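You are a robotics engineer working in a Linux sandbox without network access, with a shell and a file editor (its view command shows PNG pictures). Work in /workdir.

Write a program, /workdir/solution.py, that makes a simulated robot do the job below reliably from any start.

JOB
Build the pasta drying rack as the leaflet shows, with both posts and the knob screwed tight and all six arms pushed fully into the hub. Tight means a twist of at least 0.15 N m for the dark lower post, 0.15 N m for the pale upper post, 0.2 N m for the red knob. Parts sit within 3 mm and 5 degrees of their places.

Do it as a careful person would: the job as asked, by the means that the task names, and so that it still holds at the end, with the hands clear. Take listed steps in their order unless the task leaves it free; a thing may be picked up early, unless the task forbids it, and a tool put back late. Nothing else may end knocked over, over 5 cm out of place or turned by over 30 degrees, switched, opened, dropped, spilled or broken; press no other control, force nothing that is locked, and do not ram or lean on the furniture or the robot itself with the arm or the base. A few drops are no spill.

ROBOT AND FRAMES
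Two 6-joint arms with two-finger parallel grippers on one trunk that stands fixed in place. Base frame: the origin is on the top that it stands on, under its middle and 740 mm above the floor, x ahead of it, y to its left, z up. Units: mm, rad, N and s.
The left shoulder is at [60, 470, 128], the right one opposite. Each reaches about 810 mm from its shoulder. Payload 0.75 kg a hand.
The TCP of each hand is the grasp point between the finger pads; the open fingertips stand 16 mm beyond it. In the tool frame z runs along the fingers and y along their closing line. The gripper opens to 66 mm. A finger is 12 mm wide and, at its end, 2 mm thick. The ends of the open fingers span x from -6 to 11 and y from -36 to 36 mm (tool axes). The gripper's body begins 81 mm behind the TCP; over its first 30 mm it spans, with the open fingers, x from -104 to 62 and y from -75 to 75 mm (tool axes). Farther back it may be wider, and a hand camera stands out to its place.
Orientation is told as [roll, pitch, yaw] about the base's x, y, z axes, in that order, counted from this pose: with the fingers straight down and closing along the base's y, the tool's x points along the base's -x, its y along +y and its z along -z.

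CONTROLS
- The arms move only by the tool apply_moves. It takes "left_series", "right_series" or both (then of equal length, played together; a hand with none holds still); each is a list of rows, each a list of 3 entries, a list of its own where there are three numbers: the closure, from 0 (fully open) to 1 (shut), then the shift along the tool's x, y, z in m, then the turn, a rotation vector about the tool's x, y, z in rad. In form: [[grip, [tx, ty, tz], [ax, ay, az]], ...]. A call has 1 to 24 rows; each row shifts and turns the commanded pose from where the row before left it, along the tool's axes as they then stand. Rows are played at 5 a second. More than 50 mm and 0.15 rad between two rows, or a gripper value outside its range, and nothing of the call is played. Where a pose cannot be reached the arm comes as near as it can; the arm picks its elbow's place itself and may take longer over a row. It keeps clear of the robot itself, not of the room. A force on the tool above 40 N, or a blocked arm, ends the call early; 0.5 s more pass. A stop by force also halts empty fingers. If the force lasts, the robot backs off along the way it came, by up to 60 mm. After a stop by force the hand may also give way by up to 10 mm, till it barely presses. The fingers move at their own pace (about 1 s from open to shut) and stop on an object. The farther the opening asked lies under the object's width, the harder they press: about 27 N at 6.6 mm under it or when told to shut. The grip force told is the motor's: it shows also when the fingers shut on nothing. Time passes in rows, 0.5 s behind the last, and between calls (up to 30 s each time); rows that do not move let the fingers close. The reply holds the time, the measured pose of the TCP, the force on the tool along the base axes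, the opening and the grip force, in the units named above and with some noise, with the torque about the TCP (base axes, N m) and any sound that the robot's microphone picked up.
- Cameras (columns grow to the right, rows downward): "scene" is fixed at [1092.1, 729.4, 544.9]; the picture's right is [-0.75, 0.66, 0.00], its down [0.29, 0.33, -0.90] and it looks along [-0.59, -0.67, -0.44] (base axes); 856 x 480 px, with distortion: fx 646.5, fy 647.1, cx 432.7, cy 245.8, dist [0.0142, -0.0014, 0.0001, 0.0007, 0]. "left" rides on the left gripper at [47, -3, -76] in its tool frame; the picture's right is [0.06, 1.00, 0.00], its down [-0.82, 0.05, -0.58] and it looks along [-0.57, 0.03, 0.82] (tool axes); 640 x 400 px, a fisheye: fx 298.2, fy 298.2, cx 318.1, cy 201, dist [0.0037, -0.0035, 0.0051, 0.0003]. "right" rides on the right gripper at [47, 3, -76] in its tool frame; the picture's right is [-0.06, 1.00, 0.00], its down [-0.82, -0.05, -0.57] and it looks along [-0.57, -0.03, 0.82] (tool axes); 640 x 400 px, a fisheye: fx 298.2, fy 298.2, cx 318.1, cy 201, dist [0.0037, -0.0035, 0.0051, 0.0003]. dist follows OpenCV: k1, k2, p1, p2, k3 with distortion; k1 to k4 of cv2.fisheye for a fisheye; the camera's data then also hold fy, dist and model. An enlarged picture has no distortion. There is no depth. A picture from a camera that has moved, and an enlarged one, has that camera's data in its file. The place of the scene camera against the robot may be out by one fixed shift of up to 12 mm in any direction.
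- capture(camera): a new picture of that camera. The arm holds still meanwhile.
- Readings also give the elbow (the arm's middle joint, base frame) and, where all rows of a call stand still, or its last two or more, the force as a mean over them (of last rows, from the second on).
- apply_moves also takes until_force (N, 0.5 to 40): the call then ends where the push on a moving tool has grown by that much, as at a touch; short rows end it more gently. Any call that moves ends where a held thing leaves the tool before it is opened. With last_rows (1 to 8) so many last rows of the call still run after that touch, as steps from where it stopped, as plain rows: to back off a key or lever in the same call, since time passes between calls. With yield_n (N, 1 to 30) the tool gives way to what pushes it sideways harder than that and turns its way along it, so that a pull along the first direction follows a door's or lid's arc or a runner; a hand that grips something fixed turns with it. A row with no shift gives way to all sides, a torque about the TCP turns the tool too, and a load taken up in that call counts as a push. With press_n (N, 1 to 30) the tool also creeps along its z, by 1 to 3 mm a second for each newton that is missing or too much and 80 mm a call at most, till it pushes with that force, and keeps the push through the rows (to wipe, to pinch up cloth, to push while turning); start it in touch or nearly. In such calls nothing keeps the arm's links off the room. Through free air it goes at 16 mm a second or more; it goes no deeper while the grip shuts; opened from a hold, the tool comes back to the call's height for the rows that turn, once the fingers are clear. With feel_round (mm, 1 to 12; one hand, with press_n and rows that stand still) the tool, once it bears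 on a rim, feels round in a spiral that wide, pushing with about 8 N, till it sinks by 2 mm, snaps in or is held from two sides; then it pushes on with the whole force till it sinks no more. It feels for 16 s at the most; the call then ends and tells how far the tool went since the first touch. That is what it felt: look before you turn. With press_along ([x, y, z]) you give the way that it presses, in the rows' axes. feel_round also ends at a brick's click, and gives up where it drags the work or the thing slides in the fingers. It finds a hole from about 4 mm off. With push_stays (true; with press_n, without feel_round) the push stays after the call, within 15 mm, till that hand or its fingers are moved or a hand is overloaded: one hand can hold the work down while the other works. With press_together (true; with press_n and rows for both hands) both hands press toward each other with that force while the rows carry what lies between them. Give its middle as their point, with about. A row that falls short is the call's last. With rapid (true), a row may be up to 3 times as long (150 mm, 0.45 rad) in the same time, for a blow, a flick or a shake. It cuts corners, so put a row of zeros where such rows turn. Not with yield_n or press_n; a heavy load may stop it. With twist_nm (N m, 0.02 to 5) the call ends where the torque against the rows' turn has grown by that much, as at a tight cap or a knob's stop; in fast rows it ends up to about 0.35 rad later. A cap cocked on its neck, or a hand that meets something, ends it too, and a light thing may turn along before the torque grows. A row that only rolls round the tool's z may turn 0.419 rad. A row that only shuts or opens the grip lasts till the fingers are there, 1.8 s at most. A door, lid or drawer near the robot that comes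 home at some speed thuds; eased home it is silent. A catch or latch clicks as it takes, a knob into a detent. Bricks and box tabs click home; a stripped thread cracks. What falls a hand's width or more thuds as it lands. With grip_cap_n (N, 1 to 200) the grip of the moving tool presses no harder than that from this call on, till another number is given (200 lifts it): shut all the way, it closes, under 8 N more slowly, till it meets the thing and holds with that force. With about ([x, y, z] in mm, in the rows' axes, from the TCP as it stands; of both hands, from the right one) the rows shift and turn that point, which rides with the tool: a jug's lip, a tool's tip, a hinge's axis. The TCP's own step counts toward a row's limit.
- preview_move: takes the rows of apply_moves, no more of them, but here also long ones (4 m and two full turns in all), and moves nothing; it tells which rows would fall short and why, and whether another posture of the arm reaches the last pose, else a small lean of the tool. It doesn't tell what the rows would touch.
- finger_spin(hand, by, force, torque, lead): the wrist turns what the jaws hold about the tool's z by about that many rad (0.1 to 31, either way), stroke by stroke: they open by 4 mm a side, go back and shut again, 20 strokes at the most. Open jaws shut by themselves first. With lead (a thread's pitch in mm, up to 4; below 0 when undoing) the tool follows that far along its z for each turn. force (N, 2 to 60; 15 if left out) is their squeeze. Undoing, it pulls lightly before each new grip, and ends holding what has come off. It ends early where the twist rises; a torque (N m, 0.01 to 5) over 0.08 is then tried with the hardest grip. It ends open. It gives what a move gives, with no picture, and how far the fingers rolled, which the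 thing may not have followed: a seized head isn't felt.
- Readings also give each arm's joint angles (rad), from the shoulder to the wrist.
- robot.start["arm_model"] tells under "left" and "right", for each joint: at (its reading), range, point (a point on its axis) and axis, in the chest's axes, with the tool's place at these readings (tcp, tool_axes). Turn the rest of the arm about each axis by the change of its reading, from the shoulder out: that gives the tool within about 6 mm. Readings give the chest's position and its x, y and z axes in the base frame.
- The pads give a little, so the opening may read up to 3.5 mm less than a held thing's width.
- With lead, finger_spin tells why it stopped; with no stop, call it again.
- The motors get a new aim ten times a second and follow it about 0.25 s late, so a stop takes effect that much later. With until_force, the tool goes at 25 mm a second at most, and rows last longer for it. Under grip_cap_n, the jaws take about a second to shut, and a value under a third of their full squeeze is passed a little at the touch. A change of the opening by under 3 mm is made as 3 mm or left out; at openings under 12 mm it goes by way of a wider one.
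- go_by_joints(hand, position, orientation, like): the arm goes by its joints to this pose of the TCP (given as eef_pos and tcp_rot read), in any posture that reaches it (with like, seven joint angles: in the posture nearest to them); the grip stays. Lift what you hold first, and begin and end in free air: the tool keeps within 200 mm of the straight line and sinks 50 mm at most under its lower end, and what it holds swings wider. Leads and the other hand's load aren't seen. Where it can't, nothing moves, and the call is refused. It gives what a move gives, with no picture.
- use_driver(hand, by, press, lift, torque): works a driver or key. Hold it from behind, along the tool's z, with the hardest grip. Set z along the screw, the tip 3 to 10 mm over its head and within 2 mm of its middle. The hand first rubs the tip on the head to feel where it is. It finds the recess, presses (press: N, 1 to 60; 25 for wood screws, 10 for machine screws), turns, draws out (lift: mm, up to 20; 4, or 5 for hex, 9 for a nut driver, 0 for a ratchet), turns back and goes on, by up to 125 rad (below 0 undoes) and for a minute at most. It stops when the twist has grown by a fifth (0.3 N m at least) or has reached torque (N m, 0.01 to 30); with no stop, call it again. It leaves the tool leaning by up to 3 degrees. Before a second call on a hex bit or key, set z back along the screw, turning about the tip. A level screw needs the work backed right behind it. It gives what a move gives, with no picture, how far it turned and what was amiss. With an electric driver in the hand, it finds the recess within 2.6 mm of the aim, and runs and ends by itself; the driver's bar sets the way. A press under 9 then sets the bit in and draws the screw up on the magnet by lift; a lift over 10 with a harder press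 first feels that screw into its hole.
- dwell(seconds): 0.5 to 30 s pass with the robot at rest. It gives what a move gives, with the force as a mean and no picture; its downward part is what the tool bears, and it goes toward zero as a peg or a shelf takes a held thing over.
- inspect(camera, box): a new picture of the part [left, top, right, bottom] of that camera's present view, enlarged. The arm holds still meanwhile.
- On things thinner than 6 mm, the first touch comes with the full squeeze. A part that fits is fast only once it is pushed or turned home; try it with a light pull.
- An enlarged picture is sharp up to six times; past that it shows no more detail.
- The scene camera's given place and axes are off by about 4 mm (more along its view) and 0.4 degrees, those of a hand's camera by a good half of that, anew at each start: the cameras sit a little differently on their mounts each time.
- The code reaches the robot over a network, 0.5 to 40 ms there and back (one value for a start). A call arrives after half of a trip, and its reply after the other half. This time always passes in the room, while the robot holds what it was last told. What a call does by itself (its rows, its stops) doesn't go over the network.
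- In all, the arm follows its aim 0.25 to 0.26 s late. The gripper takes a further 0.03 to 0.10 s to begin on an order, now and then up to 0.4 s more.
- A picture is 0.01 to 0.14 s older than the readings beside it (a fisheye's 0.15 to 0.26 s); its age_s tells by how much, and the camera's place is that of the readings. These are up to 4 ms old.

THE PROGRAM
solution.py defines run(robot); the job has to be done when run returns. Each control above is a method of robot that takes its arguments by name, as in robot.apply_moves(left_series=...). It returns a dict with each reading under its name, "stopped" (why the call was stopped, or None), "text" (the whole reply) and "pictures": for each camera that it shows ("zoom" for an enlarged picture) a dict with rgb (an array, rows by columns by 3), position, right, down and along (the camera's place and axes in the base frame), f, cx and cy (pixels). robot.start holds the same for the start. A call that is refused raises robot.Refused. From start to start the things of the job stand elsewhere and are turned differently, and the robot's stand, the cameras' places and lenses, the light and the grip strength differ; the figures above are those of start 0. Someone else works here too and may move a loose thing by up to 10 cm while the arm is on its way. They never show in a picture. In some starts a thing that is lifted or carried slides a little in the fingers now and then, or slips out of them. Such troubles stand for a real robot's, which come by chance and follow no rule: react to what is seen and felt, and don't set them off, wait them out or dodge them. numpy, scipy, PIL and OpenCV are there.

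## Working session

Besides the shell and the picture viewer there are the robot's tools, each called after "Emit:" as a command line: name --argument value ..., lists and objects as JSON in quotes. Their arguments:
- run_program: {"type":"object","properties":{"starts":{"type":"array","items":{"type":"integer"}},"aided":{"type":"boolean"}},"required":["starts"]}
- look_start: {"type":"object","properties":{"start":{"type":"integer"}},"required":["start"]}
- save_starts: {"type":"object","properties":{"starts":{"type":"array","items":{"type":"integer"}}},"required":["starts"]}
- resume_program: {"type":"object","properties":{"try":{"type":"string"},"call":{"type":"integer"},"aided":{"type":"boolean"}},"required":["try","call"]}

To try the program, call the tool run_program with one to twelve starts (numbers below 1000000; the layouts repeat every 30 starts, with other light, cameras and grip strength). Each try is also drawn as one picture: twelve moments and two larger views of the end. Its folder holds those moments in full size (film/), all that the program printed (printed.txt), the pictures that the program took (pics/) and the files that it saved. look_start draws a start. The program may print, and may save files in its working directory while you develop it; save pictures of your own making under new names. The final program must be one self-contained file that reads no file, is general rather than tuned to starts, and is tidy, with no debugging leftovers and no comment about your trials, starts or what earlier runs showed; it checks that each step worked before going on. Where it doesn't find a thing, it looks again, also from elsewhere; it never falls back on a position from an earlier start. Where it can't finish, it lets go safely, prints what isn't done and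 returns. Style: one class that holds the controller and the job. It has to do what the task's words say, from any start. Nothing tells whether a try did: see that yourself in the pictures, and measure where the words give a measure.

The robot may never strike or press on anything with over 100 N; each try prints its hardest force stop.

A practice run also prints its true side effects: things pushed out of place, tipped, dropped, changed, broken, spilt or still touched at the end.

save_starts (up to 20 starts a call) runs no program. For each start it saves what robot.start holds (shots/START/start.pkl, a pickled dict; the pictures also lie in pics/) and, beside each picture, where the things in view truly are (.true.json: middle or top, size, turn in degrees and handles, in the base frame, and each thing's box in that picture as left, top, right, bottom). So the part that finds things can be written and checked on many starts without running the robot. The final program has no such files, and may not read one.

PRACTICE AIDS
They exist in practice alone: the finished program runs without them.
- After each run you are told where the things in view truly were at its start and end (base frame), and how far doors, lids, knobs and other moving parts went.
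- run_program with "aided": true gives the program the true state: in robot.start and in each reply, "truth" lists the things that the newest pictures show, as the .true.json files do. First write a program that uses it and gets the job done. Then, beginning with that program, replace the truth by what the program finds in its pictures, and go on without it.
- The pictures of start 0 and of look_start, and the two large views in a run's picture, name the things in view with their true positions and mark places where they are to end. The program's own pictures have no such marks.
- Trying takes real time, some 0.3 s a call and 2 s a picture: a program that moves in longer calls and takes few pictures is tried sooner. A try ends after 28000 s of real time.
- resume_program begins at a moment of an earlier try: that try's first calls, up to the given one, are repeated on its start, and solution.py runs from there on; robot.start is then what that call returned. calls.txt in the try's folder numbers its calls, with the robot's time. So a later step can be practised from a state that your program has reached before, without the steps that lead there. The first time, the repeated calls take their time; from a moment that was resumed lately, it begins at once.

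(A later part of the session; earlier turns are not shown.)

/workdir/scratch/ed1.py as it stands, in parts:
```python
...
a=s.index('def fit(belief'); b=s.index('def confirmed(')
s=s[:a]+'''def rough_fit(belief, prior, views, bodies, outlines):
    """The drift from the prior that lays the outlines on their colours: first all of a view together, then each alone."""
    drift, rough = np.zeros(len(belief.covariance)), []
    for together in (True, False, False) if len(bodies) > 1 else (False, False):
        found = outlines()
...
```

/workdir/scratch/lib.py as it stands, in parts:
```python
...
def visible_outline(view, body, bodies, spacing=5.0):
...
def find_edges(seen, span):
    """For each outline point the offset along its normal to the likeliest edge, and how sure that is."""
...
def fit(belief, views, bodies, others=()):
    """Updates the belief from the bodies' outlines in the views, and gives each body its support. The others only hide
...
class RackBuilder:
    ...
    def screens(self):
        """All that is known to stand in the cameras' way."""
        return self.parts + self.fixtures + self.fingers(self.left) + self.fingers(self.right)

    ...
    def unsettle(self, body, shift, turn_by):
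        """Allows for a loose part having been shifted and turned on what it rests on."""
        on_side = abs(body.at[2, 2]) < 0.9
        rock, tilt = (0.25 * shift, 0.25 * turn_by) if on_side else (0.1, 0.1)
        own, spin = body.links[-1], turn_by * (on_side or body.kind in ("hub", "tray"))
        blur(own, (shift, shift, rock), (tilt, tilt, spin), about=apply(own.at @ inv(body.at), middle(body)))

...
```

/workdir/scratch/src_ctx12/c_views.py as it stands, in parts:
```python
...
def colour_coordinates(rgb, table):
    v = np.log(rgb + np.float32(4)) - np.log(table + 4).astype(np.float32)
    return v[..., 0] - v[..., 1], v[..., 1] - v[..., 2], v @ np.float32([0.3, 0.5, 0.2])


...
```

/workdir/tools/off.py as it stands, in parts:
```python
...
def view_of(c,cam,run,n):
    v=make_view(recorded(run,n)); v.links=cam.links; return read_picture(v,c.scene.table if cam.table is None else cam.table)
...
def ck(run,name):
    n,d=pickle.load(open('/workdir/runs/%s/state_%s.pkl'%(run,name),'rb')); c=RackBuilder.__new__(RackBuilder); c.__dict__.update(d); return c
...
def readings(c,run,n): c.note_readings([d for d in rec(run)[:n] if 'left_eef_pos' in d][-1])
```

```bash
cd /workdir && sed -n 45,86p src/c_views.py; cat > scratch/k101.py <<'E'
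exec(open('/workdir/tools/off.py').read())
run='030_start101'; c=ck(run,'hub'); a=c.left
ims=[]
for n in (414,423):
    readings(c,run,n); v=view_of(c,a.camera,run,n); k=c.knob
    c.unsettle(k,4,4); fit(c.belief,[v],[k],c.screens()); print(k.support)
    s=visible_outline(v,k,c.screens()); off,q=find_edges(s,2)
    im=v.rgb[...,::-1].copy(); ch=(np.dstack([v.chance['black'],v.chance['dark'],v.chance['red']])*255).astype(np.uint8)
    for p,o,qq,r in zip(s.pixel,off,q,s.rim):
        cv2.circle(im,tuple(int(x) for x in p),2,(0,255,0) if qq>0.3 else ((0,0,255) if r else (255,0,0)),-1)
    ims+=[im,ch]
    A,B,Y=colour_coordinates(cv2.GaussianBlur(v.rgb.astype(np.float32),(0,0),2),a.camera.table if a.camera.table is not None else c.scene.table)
    h,w=A.shape
    for fy in (0.27,0.33,0.42,0.5,0.6,0.74):
        for fx in (0.33,0.5,0.67): y,x=int(fy*h),int(fx*w); print(fy,fx,v.rgb[y,x],'%.2f %.2f %.2f'%(A[y,x],B[y,x],Y[y,x]),{m:round(float(v.chance[m][y,x]),2) for m in v.chance if v.chance[m][y,x]>0.1})
o=np.hstack([cv2.resize(i,(520,520)) for i in ims]); cv2.imwrite('scratch/v.png',o)
E
python3 scratch/k101.py | tail -19
```

```text
    grid = np.pad(flat, ((0, -len(flat) % 512 or 512), (0, 0))).reshape(-1, 512, 2)
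    values = cv2.remap(image, grid, None, cv2.INTER_LINEAR, borderMode=cv2.BORDER_REPLICATE)
    return values.reshape((-1,) + image.shape[2:])[:len(flat)].reshape(pixels.shape[:-1] + image.shape[2:])


# Colours as (ln red/green, ln green/blue, ln brightness) against the table's: mean, spread, slope of first on second.
COLOURS = [
    ("table", (0.0, 0.0, -0.05), (0.018, 0.03, 0.22), 0.3),
    ("table", (0.01, 0.02, -0.6), (0.025, 0.06, 0.35), 0.3),
    ("marble", (-0.05, -0.12, 0.1), (0.022, 0.04, 0.25), 0.3),
    ("marble", (-0.03, -0.06, -0.3), (0.022, 0.05, 0.3), 0.3),
    ("blue", (-0.25, -0.37, -0.7), (0.04, 0.07, 0.4), 0.6),
    ("pale", (0.11, 0.14, -0.1), (0.03, 0.07, 0.3), 0.45),
    ("pale", (0.17, 0.23, -0.6), (0.035, 0.1, 0.3), 0.45),
    ("dark", (0.28, 0.05, -1.2), (0.05, 0.14, 0.4), 0.4),
    ("dark", (0.11, -0.08, -0.5), (0.04, 0.05, 0.3), 0.4),
    ("red", (0.9, 0.0, -0.9), (0.18, 0.14, 0.5), 0.0),
    ("black", (-0.03, -0.03, -1.6), (0.04, 0.12, 0.5), 0.3),
]
MATERIALS = ["table", "marble", "blue", "pale", "dark", "red", "black"]


def colour_coordinates(rgb, table):
    v = np.log(rgb + np.float32(4)) - np.log(table + 4).astype(np.float32)
    return v[..., 0] - v[..., 1], v[..., 1] - v[..., 2], v @ np.float32([0.3, 0.5, 0.2])


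def table_colour(view):
    """The colour of the table top in a camera's whole picture."""
    grid = np.mgrid[345:690:4, -560:560:4, 0:1].reshape(3, -1).T
    pixels = project(view, view.told, grid)
    rgb = sample(view.rgb, pixels[in_picture(view, pixels, 3)]).astype(float)
    a, b, _ = colour_coordinates(rgb, np.ones(3))
    plain = (rgb.max(1) > 100) & (a + b > 0.1) & (a < 0.2)
    return np.median(rgb[plain], axis=0) if plain.sum() > 200 else None


def read_picture(view, table):
    """Adds to a view the chance of each material at each pixel, and the image in which edges are sought."""
    a, b, y = colour_coordinates(cv2.GaussianBlur(view.rgb.astype(np.float32), (0, 0), 0.8), table)
    plain = (np.abs(a) < 0.03) & (np.abs(b) < 0.05) & (y > -0.5)
    if plain.mean() > 0.05:
[[215. 388.]]
0.27 0.33 [30 38 48] -0.26 -0.41 -1.40 {'blue': 0.98}
0.27 0.5 [51 62 77] -0.25 -0.40 -0.98 {'blue': 1.0}
0.27 0.67 [79 73 61] 0.02 -0.02 -0.84 {'table': 0.7, 'marble': 0.16}
0.33 0.33 [63 75 91] -0.23 -0.37 -0.81 {'blue': 1.0}
0.33 0.5 [19  6  3] 0.72 0.12 -2.54 {'red': 0.33}
0.33 0.67 [89 83 71] 0.01 -0.06 -0.70 {'table': 0.55, 'marble': 0.34}
0.42 0.33 [170 157 131] 0.00 -0.02 -0.08 {'table': 0.79, 'marble': 0.18}
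0.42 0.5 [63 20 19] 1.00 -0.16 -1.70 {'red': 0.95}
0.42 0.67 [113 104  90] 0.01 -0.05 -0.45 {'table': 0.46, 'marble': 0.46}
0.5 0.33 [58 22 24] 0.75 -0.22 -1.63 {'red': 0.91}
0.5 0.5 [71 21 19] 1.03 -0.15 -1.62 {'red': 0.95}
0.5 0.67 [65 33 25] 0.57 0.09 -1.42 {'red': 0.89}
0.6 0.33 [93 24 17] 1.14 0.13 -1.51 {'red': 0.94}
0.6 0.5 [90 23 17] 1.15 0.10 -1.51 {'red': 0.95}
0.6 0.67 [97 27 18] 1.03 0.11 -1.39 {'red': 0.96}
0.74 0.33 [219 195 167] 0.13 -0.02 -0.02 {'table': 0.13, 'pale': 0.25, 'dark': 0.56}
0.74 0.5 [236 184 185] 0.18 -0.20 0.15 {'dark': 0.89}
0.74 0.67 [147  76  63] 0.51 -0.00 -0.60 {'red': 0.96}
```

View /workdir/scratch/v.png

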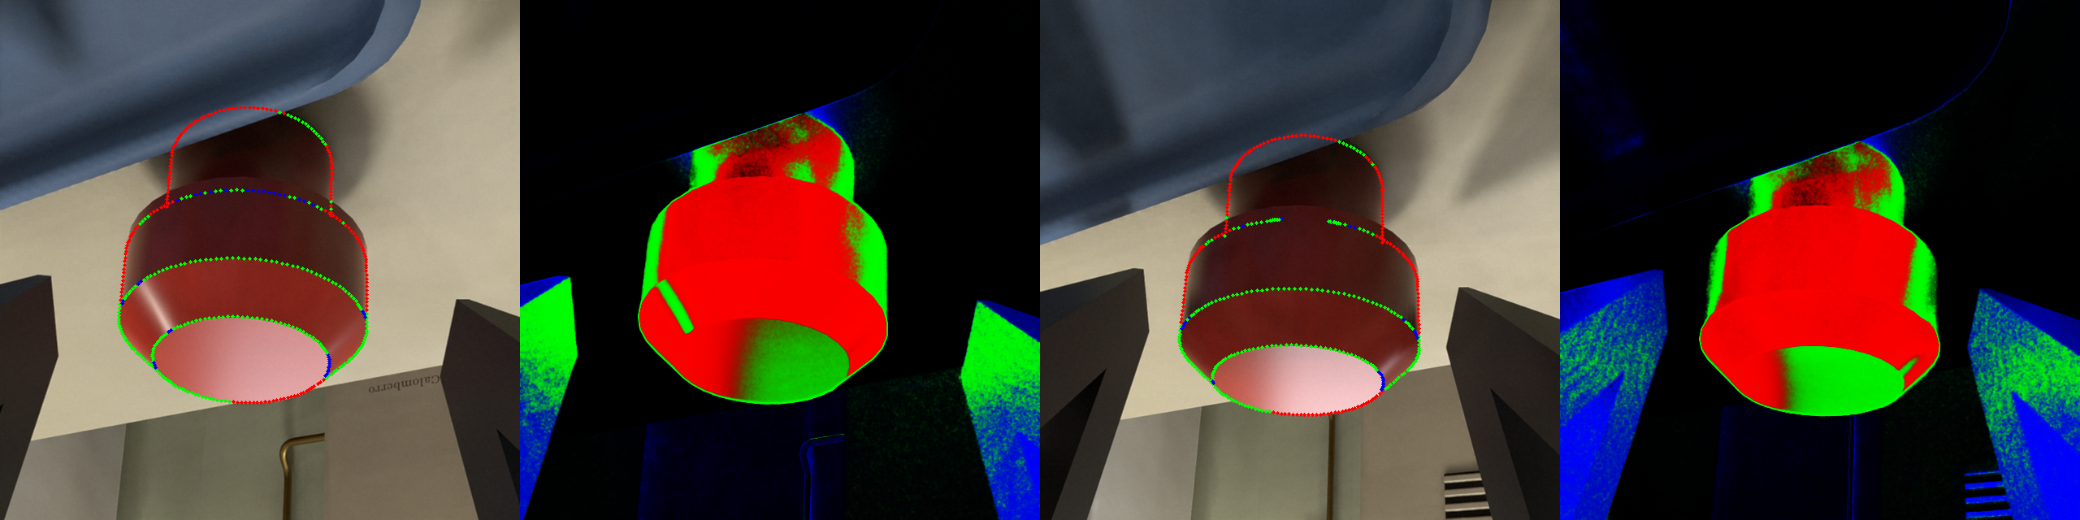

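```bash
cd /workdir && grep -n '"knob"' src/b_shapes.py src/a_head.py src/g_find.py | cut -c1-220; python3 - <<'E'
import re,glob,numpy as np
for f in sorted(glob.glob('/workdir/runs/030_*/log.txt')):
    out=[]
    for l in open(f):
        m=re.match(r'\[(\d+)\]   look \S+ knob([+-])\[(\[.*?\])\]\[',l)
        if m and ' hub' not in l:
            v=np.array([[int(x) for x in p.split('/')] for p in re.findall(r'\[(\d+/\d+)\]',m.group(3))])
            if v[0,1]>200: out.append('%s:%.2f'%(m.group(1),v[0,0]/v[0,1]))
    print(f[18:30],' '.join(out[:6]))
E
```

```text
src/b_shapes.py:19:    "knob": lathe("red", [(0, 0), (12, 0), (12, 14), (17, 18), (17, 28), (12, 33), (0, 33)]),
src/b_shapes.py:26:SPAN = {"foot": (0, 37, 80), "dark": (0, 113, 17), "pale": (0, 137, 15), "knob": (0, 33, 17), "hub": (0, 36, 35),
src/b_shapes.py:28:THICKNESS = {"foot": 15, "dark": 8, "pale": 6, "knob": 8, "hub": 8, "arm": 4, "tray": 15, "finger": 3, "leaflet": 5}
src/b_shapes.py:30:NAMES = {"foot": "foot", "dark": "lower post", "pale": "upper post", "hub": "hub", "knob": "knob", "arm": "wooden arm"}
src/b_shapes.py:36:             "pale": [(13.5, 0, 22), (12, 22, 82), (15, 82, 90), (6, 90, 137)], "knob": [(12, 0, 15), (17, 15, 33)],
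src/b_shapes.py:38:COLOUR_OF = {"foot": "marble", "dark": "dark", "pale": "pale", "knob": "red", "hub": "dark", "arm": "pale",
src/g_find.py:11:    height, way = {"dark": 16.5, "pale": 14.2, "knob": 17, "hub": 30, "arm": 6}[kind], heading(angle)
src/g_find.py:21:    if kind in ("knob", "hub"):
src/g_find.py:24:        step = {"dark": 12, "pale": 10, "knob": 30, "hub": 20, "arm": 6}[kind]
start100/log 377:0.79 379:0.84 382:0.86 388:0.83
start101/log 414:0.57 423:0.56 429:0.59 435:0.48 441:0.55 450:0.48
start104/log 383:0.81 385:0.69 391:0.73
start106/log 391:0.93 393:0.90 401:0.87 407:0.90
start107/log 391:0.00 397:0.89 400:0.78 406:0.90
start109/log 412:0.84 417:0.82 422:0.90
start38/log. 465:0.91 469:0.83 475:0.80
start61/log. 379:0.71 382:0.59 389:0.75
start66/log. 402:0.79 405:0.72 410:0.64
start67/log. 424:0.78 427:0.72 432:0.84
start92/log. 344:0.72 353:0.71 362:0.70
start95/log. 494:0.83 497:0.76 502:0.64
```

```bash
cd /workdir && python3 -c "
import cv2,numpy as np
L=[('106',393),('109',417),('38',469),('100',382),('107',400),('92',353),('61',379),('66',405)]
ims=[cv2.imread('runs/030_start%s/look_%04d.jpg'%p) for p in L]
ims=[cv2.resize(i[:,:min(i.shape[1],700)],(520,520)) for i in ims]
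cv2.imwrite('scratch/v.png',np.vstack([np.hstack(ims[:4]),np.hstack(ims[4:])]))
"; sed -n 1,28p src/b_shapes.py
```

```text
# ---------------------------------------------------------------- the parts' shapes

def stud(base, top):
    return [(3.8, base, "steel"), (3.8, top - 1.0, "steel"), (3.0, top, "steel"), (0, top, "steel")]


def lathe(material, points, tip=()):
    return [(r, z, material) for r, z in points] + list(tip)


# Turned profiles (radius, height, material of the stretch that ends there), bottom to top.
PROFILES = {
    "foot": lathe("marble", [(0, 3), (80, 3), (80, 21.5), (77.5, 24), (3.8, 24)], stud(24, 37)[1:]),
    "dark": lathe("dark", [(0, 0), (17, 0), (17, 15), (14.5, 23), (14.5, 88), (16, 94), (16, 100), (3.8, 100)],
                  stud(100, 113)[1:]),
    "pale": lathe("pale", [(0, 0), (13.5, 0), (13.5, 15), (12, 22), (12, 82), (15, 88), (15, 90), (6, 90), (6, 123),
                           (4.5, 124.5), (3.8, 124.5)], stud(124.5, 137)[1:]),
    "knob": lathe("red", [(0, 0), (12, 0), (12, 14), (17, 18), (17, 28), (12, 33), (0, 33)]),
    "hub": lathe("dark", [(30, 26), (15, 26), (15, 36), (6.5, 36), (6.5, 30)]),
    "arm": lathe("pale", [(0, -70), (4.9, -70), (6, -68.8), (6, 68.8), (4.9, 70), (0, 70)]),
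}
HUB_FLAT, HUB_SIDE, HOLE_Z, HOLE_MOUTH, HOLE_DEPTH = 30.0, 26.0, 13.0, 7.8, 18.5
HOLES = np.array([heading(rad(60 * k)) for k in range(6)])
TRAY_HALF, TRAY_CORNER, TRAY_RIM, TRAY_FLOOR = np.array([140.0, 110.0]), 16.0, 13.2, 5.0
SPAN = {"foot": (0, 37, 80), "dark": (0, 113, 17), "pale": (0, 137, 15), "knob": (0, 33, 17), "hub": (0, 36, 35),
        "arm": (-70, 70, 6), "tray": (0, TRAY_RIM, 175), "finger": (0, 16, 12), "leaflet": (0, 265, 250)}
THICKNESS = {"foot": 15, "dark": 8, "pale": 6, "knob": 8, "hub": 8, "arm": 4, "tray": 15, "finger": 3, "leaflet": 5}
```

View /workdir/scratch/v.png

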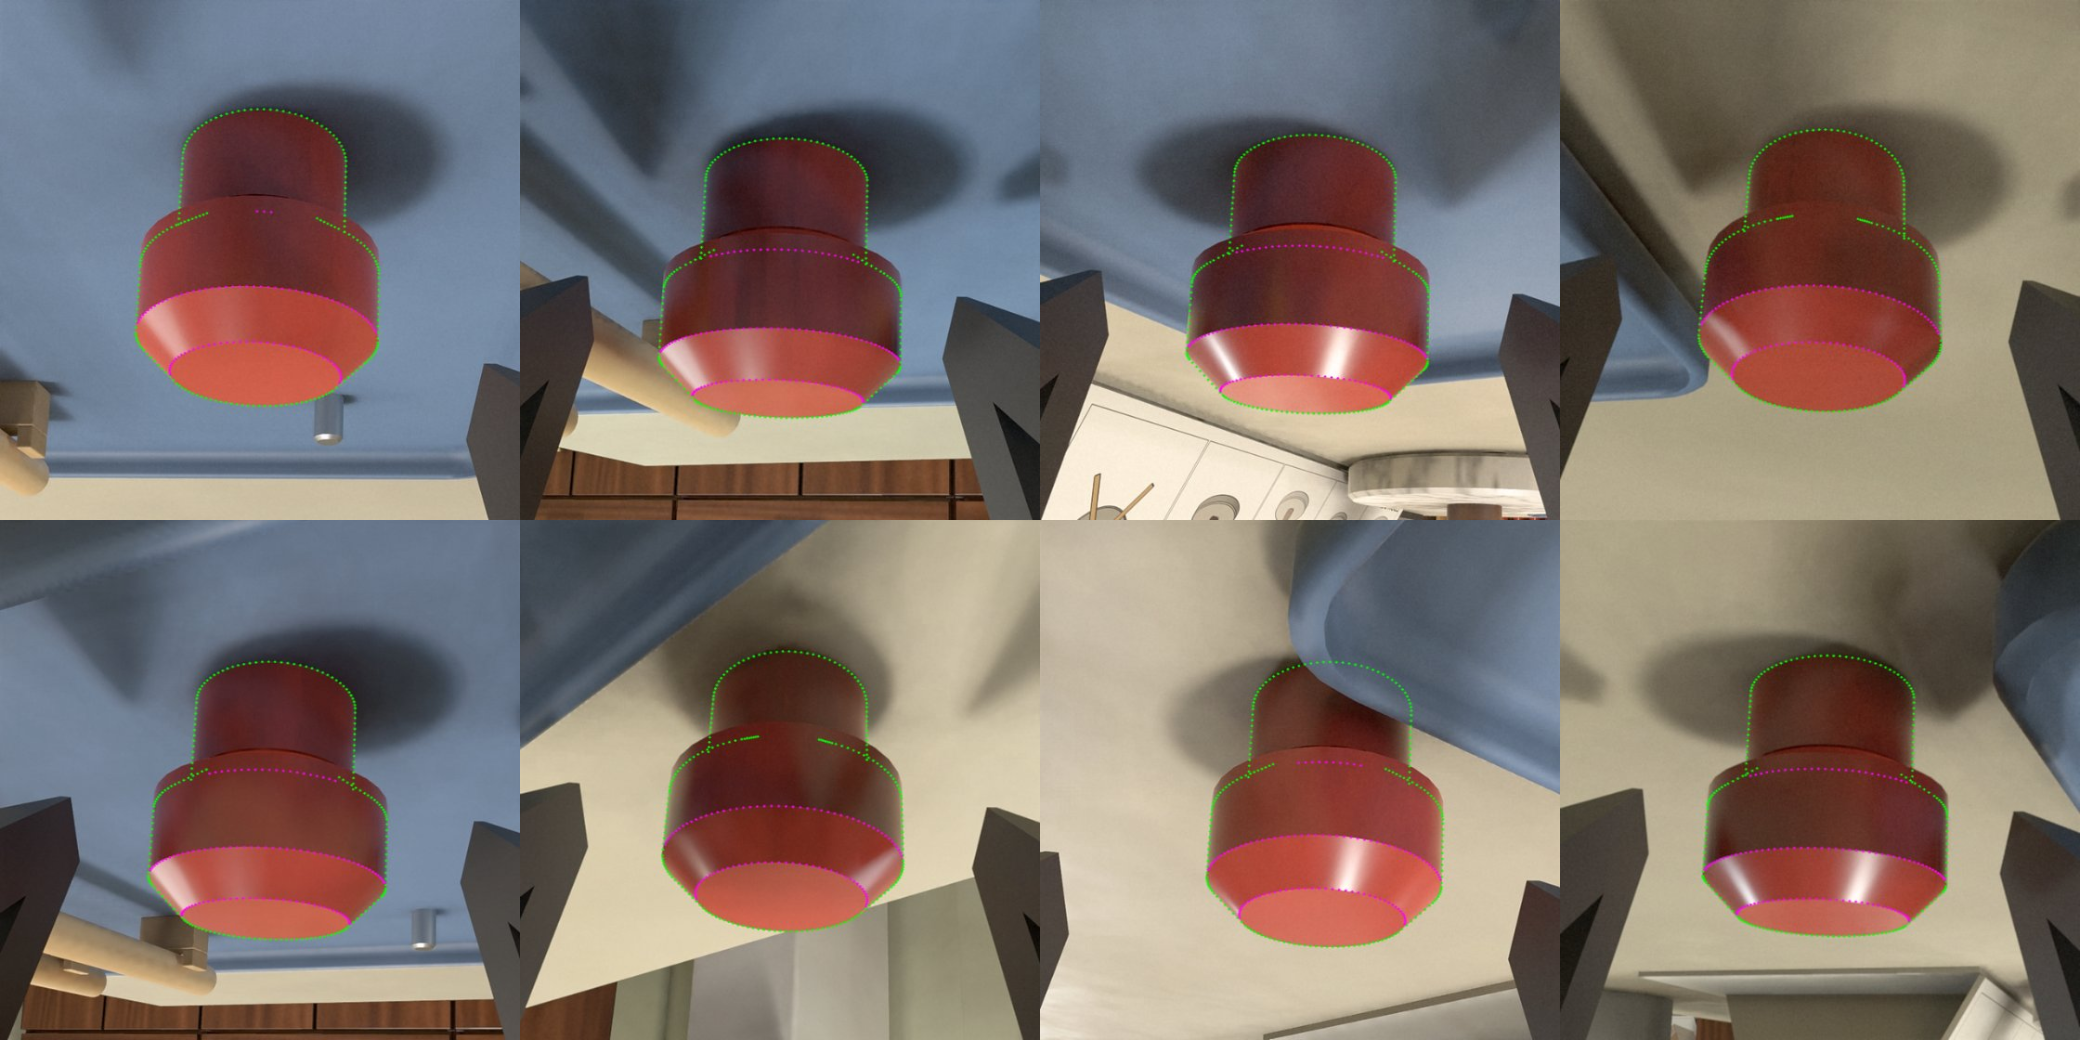

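```bash
cd /workdir && sed -n 29,200p src/b_shapes.py
```

```text
ROUGHNESS = {"tray": 2.0, "leaflet": 2.5, "foot": 0.3}
NAMES = {"foot": "foot", "dark": "lower post", "pale": "upper post", "hub": "hub", "knob": "knob", "arm": "wooden arm"}
CRADLES_X, CRADLE_Z = (-4, 46, 96), 23.0
LEAFLET_HALF, LEAFLET_DEPTH, LEAFLET_LENGTH, LEAFLET_EDGE = 211.0, 193.0, 302.0, np.array([0, 0, 5.0])
LEAFLET_UP, LEAFLET_OUT = np.array([-0.5, 0, 0.866]), np.array([0.866, 0, 0.5])
# Cylinders (radius, bottom, top) that together enclose each part.
CYLINDERS = {"foot": [(80, 0, 24), (4, 24, 37)], "dark": [(17, 0, 23), (14.5, 23, 88), (16, 88, 100), (4, 100, 113)],
             "pale": [(13.5, 0, 22), (12, 22, 82), (15, 82, 90), (6, 90, 137)], "knob": [(12, 0, 15), (17, 15, 33)],
             "hub": [(34.6, 0, 26), (15, 26, 36)], "arm": [(6, -70, 70)]}
COLOUR_OF = {"foot": "marble", "dark": "dark", "pale": "pale", "knob": "red", "hub": "dark", "arm": "pale",
             "tray": "blue", "finger": "black", "leaflet": "marble"}
# The corners of a fingertip as its own camera sees them, with y counted from the pad.
FINGERTIP = np.array([(12.9, 8.9, -2.7), (9.6, 1.2, 14.25), (9.35, 0.0, 14.8), (-0.4, 0.0, 14.55), (-6.3, 1.3, -2.7)])
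# Sections through a finger (z, x from and to, y to and from), and the planes round each stretch between two of them.
FINGER_SECTIONS = np.array([(-70, -30, 30, 42, 9), (-40, -29, 29, 33, 6.2), (-3, -6.5, 13, 9, 2), (15, -0.5, 9.5, 1.5, 1)])
FINGER_SOLIDS = [ConvexHull([(x, y, row[0]) for row in pair for x in row[1:3] for y in row[3:]]).equations
                 for pair in zip(FINGER_SECTIONS, FINGER_SECTIONS[1:])]


def part(kind, *links):
    """A body at the end of a chain of links. Its tag makes it equal to itself alone."""
    return Record(tag=object(), kind=kind, links=list(links), at=chained(links))


def middle(body):
    low, high, _ = SPAN[body.kind]
    return apply(body.at, [0, 0, (low + high) / 2])


def bound(kind):
    low, high, radius = SPAN[kind]
    return float(np.hypot((high - low) / 2, radius))


def tray_distance(p):
    d = np.abs(p[..., :2]) - TRAY_HALF + TRAY_CORNER
    return norm(np.maximum(d, 0), axis=-1) + np.minimum(d.max(-1), 0) - TRAY_CORNER


def cylinder_distance(p, radius, low, high):
    d = np.stack([np.hypot(p[..., 0], p[..., 1]) - radius, np.abs(p[..., 2] - (low + high) / 2) - (high - low) / 2], -1)
    return norm(np.maximum(d, 0), axis=-1) + np.minimum(d.max(-1), 0)


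def distance(body, points):
    """How far the points lie outside a body, in mm."""
    p = apply(inv(body.at), points)
    x, y, z = np.moveaxis(p, -1, 0)
    if body.kind == "leaflet":
        d = np.stack([(p - LEAFLET_EDGE) @ LEAFLET_OUT, np.abs(y) - LEAFLET_HALF, z - SPAN["leaflet"][1],
                      -x - LEAFLET_DEPTH], -1)
        return norm(np.maximum(d, 0), axis=-1) + np.minimum(d.max(-1), 0)
    if body.kind == "tray":
        edge = tray_distance(p)
        rim = np.hypot(edge + 2, np.maximum(z + 2 - TRAY_RIM, 0)) - 2
        cradles = np.stack([np.abs((np.clip(x, -28, 120) + 29) % 50 - 25) + np.abs(x - np.clip(x, -28, 120)) - 10,
                            np.abs(np.abs(y) - 45) - 4, z - CRADLE_Z], -1)
        peg = cylinder_distance(p - [-90, 55 * np.sign(body.at[1, 3]), 0], 3.5, 0, 20)
        return np.min([rim, np.maximum(edge, z - TRAY_FLOOR), norm(np.maximum(cradles, 0), axis=-1), peg], axis=0)
    return np.min([cylinder_distance(p, *piece) for piece in CYLINDERS[body.kind]], axis=0)


def skin(kind):
    """Points all over a part, in its own frame."""
    around = np.array([heading(rad(30 * k)) for k in range(12)])
    return np.vstack([around[::1 if radius > 10 else 3] * radius + EZ * z for radius, low, high in CYLINDERS[kind]
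                      for z in np.linspace(low, high, int((high - low) / 14) + 2)])


def inside(kind, p, depth):
    """Which points (in the part's own frame) lie that deep within it."""
    z = p[..., 2]
    low, high, _ = SPAN[kind]
    within = (z > low + depth) & (z < high - depth)
    if kind == "tray":
        return within & (tray_distance(p) < -depth) & ((z < TRAY_FLOOR - depth) | (tray_distance(p) > depth - 4))
    r = np.hypot(p[..., 0], p[..., 1])
    if kind == "hub":
        flat = np.abs(p @ HOLES[:3].T).max(-1)
        return within & (r > 6.5 + depth) & (((flat < HUB_FLAT - depth) & (z < HUB_SIDE - depth)) | (r < 15 - depth))
    radii, heights = np.array([row[:2] for row in PROFILES[kind][1:-1]]).T
    heights = heights + 1e-4 * np.arange(len(heights))
    return within & (r < np.minimum(np.interp(z - depth, heights, radii), np.interp(z + depth, heights, radii)) - depth)


def line_points(a, b, outward, step):
    n = max(1, int(norm(b - a) / step))
    s = (np.arange(n) + 0.5) / n
    return a + s[:, None] * (b - a), np.tile(unit(b - a), (n, 1)), np.tile(outward, (n, 1))


def ring(radius, step):
    n = int(np.clip(2 * np.pi * radius / step, 10, 160))
    a = (np.arange(n) + 0.5) * 2 * np.pi / n
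    return np.column_stack([np.cos(a), np.sin(a), 0 * a]), np.column_stack([-np.sin(a), np.cos(a), 0 * a])


def lathe_outline(profile, eye, step):
    rz = np.array([row[:2] for row in profile], float)
    along = unit(np.diff(rz, axis=0))
    normal = np.column_stack([along[:, 1], -along[:, 0]])
    reach, bearing = np.hypot(eye[0], eye[1]), azimuth(eye)
    for i, (nr, nz) in enumerate(normal):
        if nr < 0.3 or norm(rz[i + 1] - rz[i]) < 2.5:
            continue
        c = (nr * rz[i, 0] - nz * (eye[2] - rz[i, 1])) / (nr * reach + 1e-9)
        for side in (-1, 1) if abs(c) < 1 else ():
            e = heading(bearing + side * np.arccos(c))
            ends = [e * r + EZ * z for r, z in rz[i:i + 2]]
            yield *line_points(*ends, e * nr + EZ * nz, step), True, profile[i + 1][2]
    for i in range(1, len(rz) - 1):
        bend = along[i - 1, 0] * along[i, 1] - along[i - 1, 1] * along[i, 0]
        if rz[i, 0] < 2 or bend <= 0:
            continue
        e, tangent = ring(rz[i, 0], step)
        p = e * rz[i, 0] + EZ * rz[i, 1]
        faces = [e * nr + EZ * nz for nr, nz in normal[i - 1:i + 1]]
        front = [(face * unit(eye - p)).sum(1) for face in faces]
        rim = (front[0] > 0) != (front[1] > 0)
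        crease = (np.minimum(*front) > 0.12) & (bend > 0.5)
        for keep, is_rim in ((rim, True), (crease, False)):
            yield p[keep], tangent[keep], (faces[0] + faces[1])[keep], is_rim, profile[i][2]


def hub_outline(eye, step):
    corners = [heading(rad(60 * k - 30)) * HUB_FLAT / np.cos(rad(30)) for k in range(7)]
    front = HOLES @ eye > HUB_FLAT
    top = EZ * HUB_SIDE
    for k in range(6):
        a, b, out = corners[k], corners[k + 1], HOLES[k]
        edges = [(a, b, out - EZ, eye[2] < 0), (a + top, b + top, out + EZ, eye[2] > HUB_SIDE),
                 (a, a + top, out + HOLES[k - 1], front[k - 1])]
        for start, end, outward, other in edges:
            if front[k] or other:
                yield *line_points(start, end, outward, step), bool(front[k] != other), "dark"
        centre = out * HUB_FLAT + EZ * HOLE_Z
        if unit(eye - centre) @ out > 0.3:
            e, tangent = ring(HOLE_MOUTH, step * 0.7)
            axes = frame(out, EZ)
            yield centre + e @ axes.T * HOLE_MOUTH, tangent @ axes.T, e @ axes.T, False, "dark"


def tray_outline(eye, step):
    """On the far sides the round rim shows against the table, on the near sides the foot of the wall."""
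    bead = 2.0
    inner = TRAY_HALF - TRAY_CORNER
    points, outward = [], []
    for k in range(4):
        centre = np.append(inner * [(1, 1), (-1, 1), (-1, -1), (1, -1)][k], 0)
        following = np.append(inner * [(-1, 1), (-1, -1), (1, -1), (1, 1)][k], 0)
        for a in (22, 45, 68):
            outward.append(heading(rad(90 * k + a)))
            points.append(centre)
        side = line_points(centre, following, heading(rad(90 * k + 90)), step * 1.5)
        points += list(side[0])
        outward += list(side[2])
    outward = np.array(outward)
    p = np.array(points) + outward * (TRAY_CORNER - bead) + EZ * (TRAY_RIM - bead)
    tangent = np.cross(EZ, outward)
    normal = unit(np.cross(tangent, eye - p))
    normal *= np.sign((normal * outward).sum(1))[:, None]
    near = normal[:, 2:] < -0.15
    yield np.where(near, p * [1, 1, 0] + outward * 1.3 + EZ * 1.5, p + normal * (bead + 0.4)), tangent, normal, True, "blue"


def leaflet_outline(step):
    corners = [LEAFLET_EDGE + EY * LEAFLET_HALF * side + LEAFLET_UP * LEAFLET_LENGTH * top
               for side, top in ((-1, 0), (1, 0), (1, 1), (-1, 1))]
    for k, outward in enumerate((-LEAFLET_UP, EY, LEAFLET_UP, -EY)):
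        yield *line_points(corners[k], corners[(k + 1) % 4], outward, step), True, "marble"
```

```bash
cd /workdir; ls; cp -r src scratch/src_ctx13; wc -l src/*
```

```text
exp
pics
runs
scratch
shots
solution.py
src
start0
tools
    87 src/a_head.py
   252 src/b_shapes.py
   100 src/c_views.py
   306 src/d_fit.py
   126 src/e_arm.py
   105 src/f_grasps.py
   102 src/g_find.py
   328 src/k_robot.py
   192 src/l_look.py
   259 src/n_handle.py
   258 src/p_rack.py
   412 src/q_spokes.py
    65 src/r_job.py
  2592 total
```

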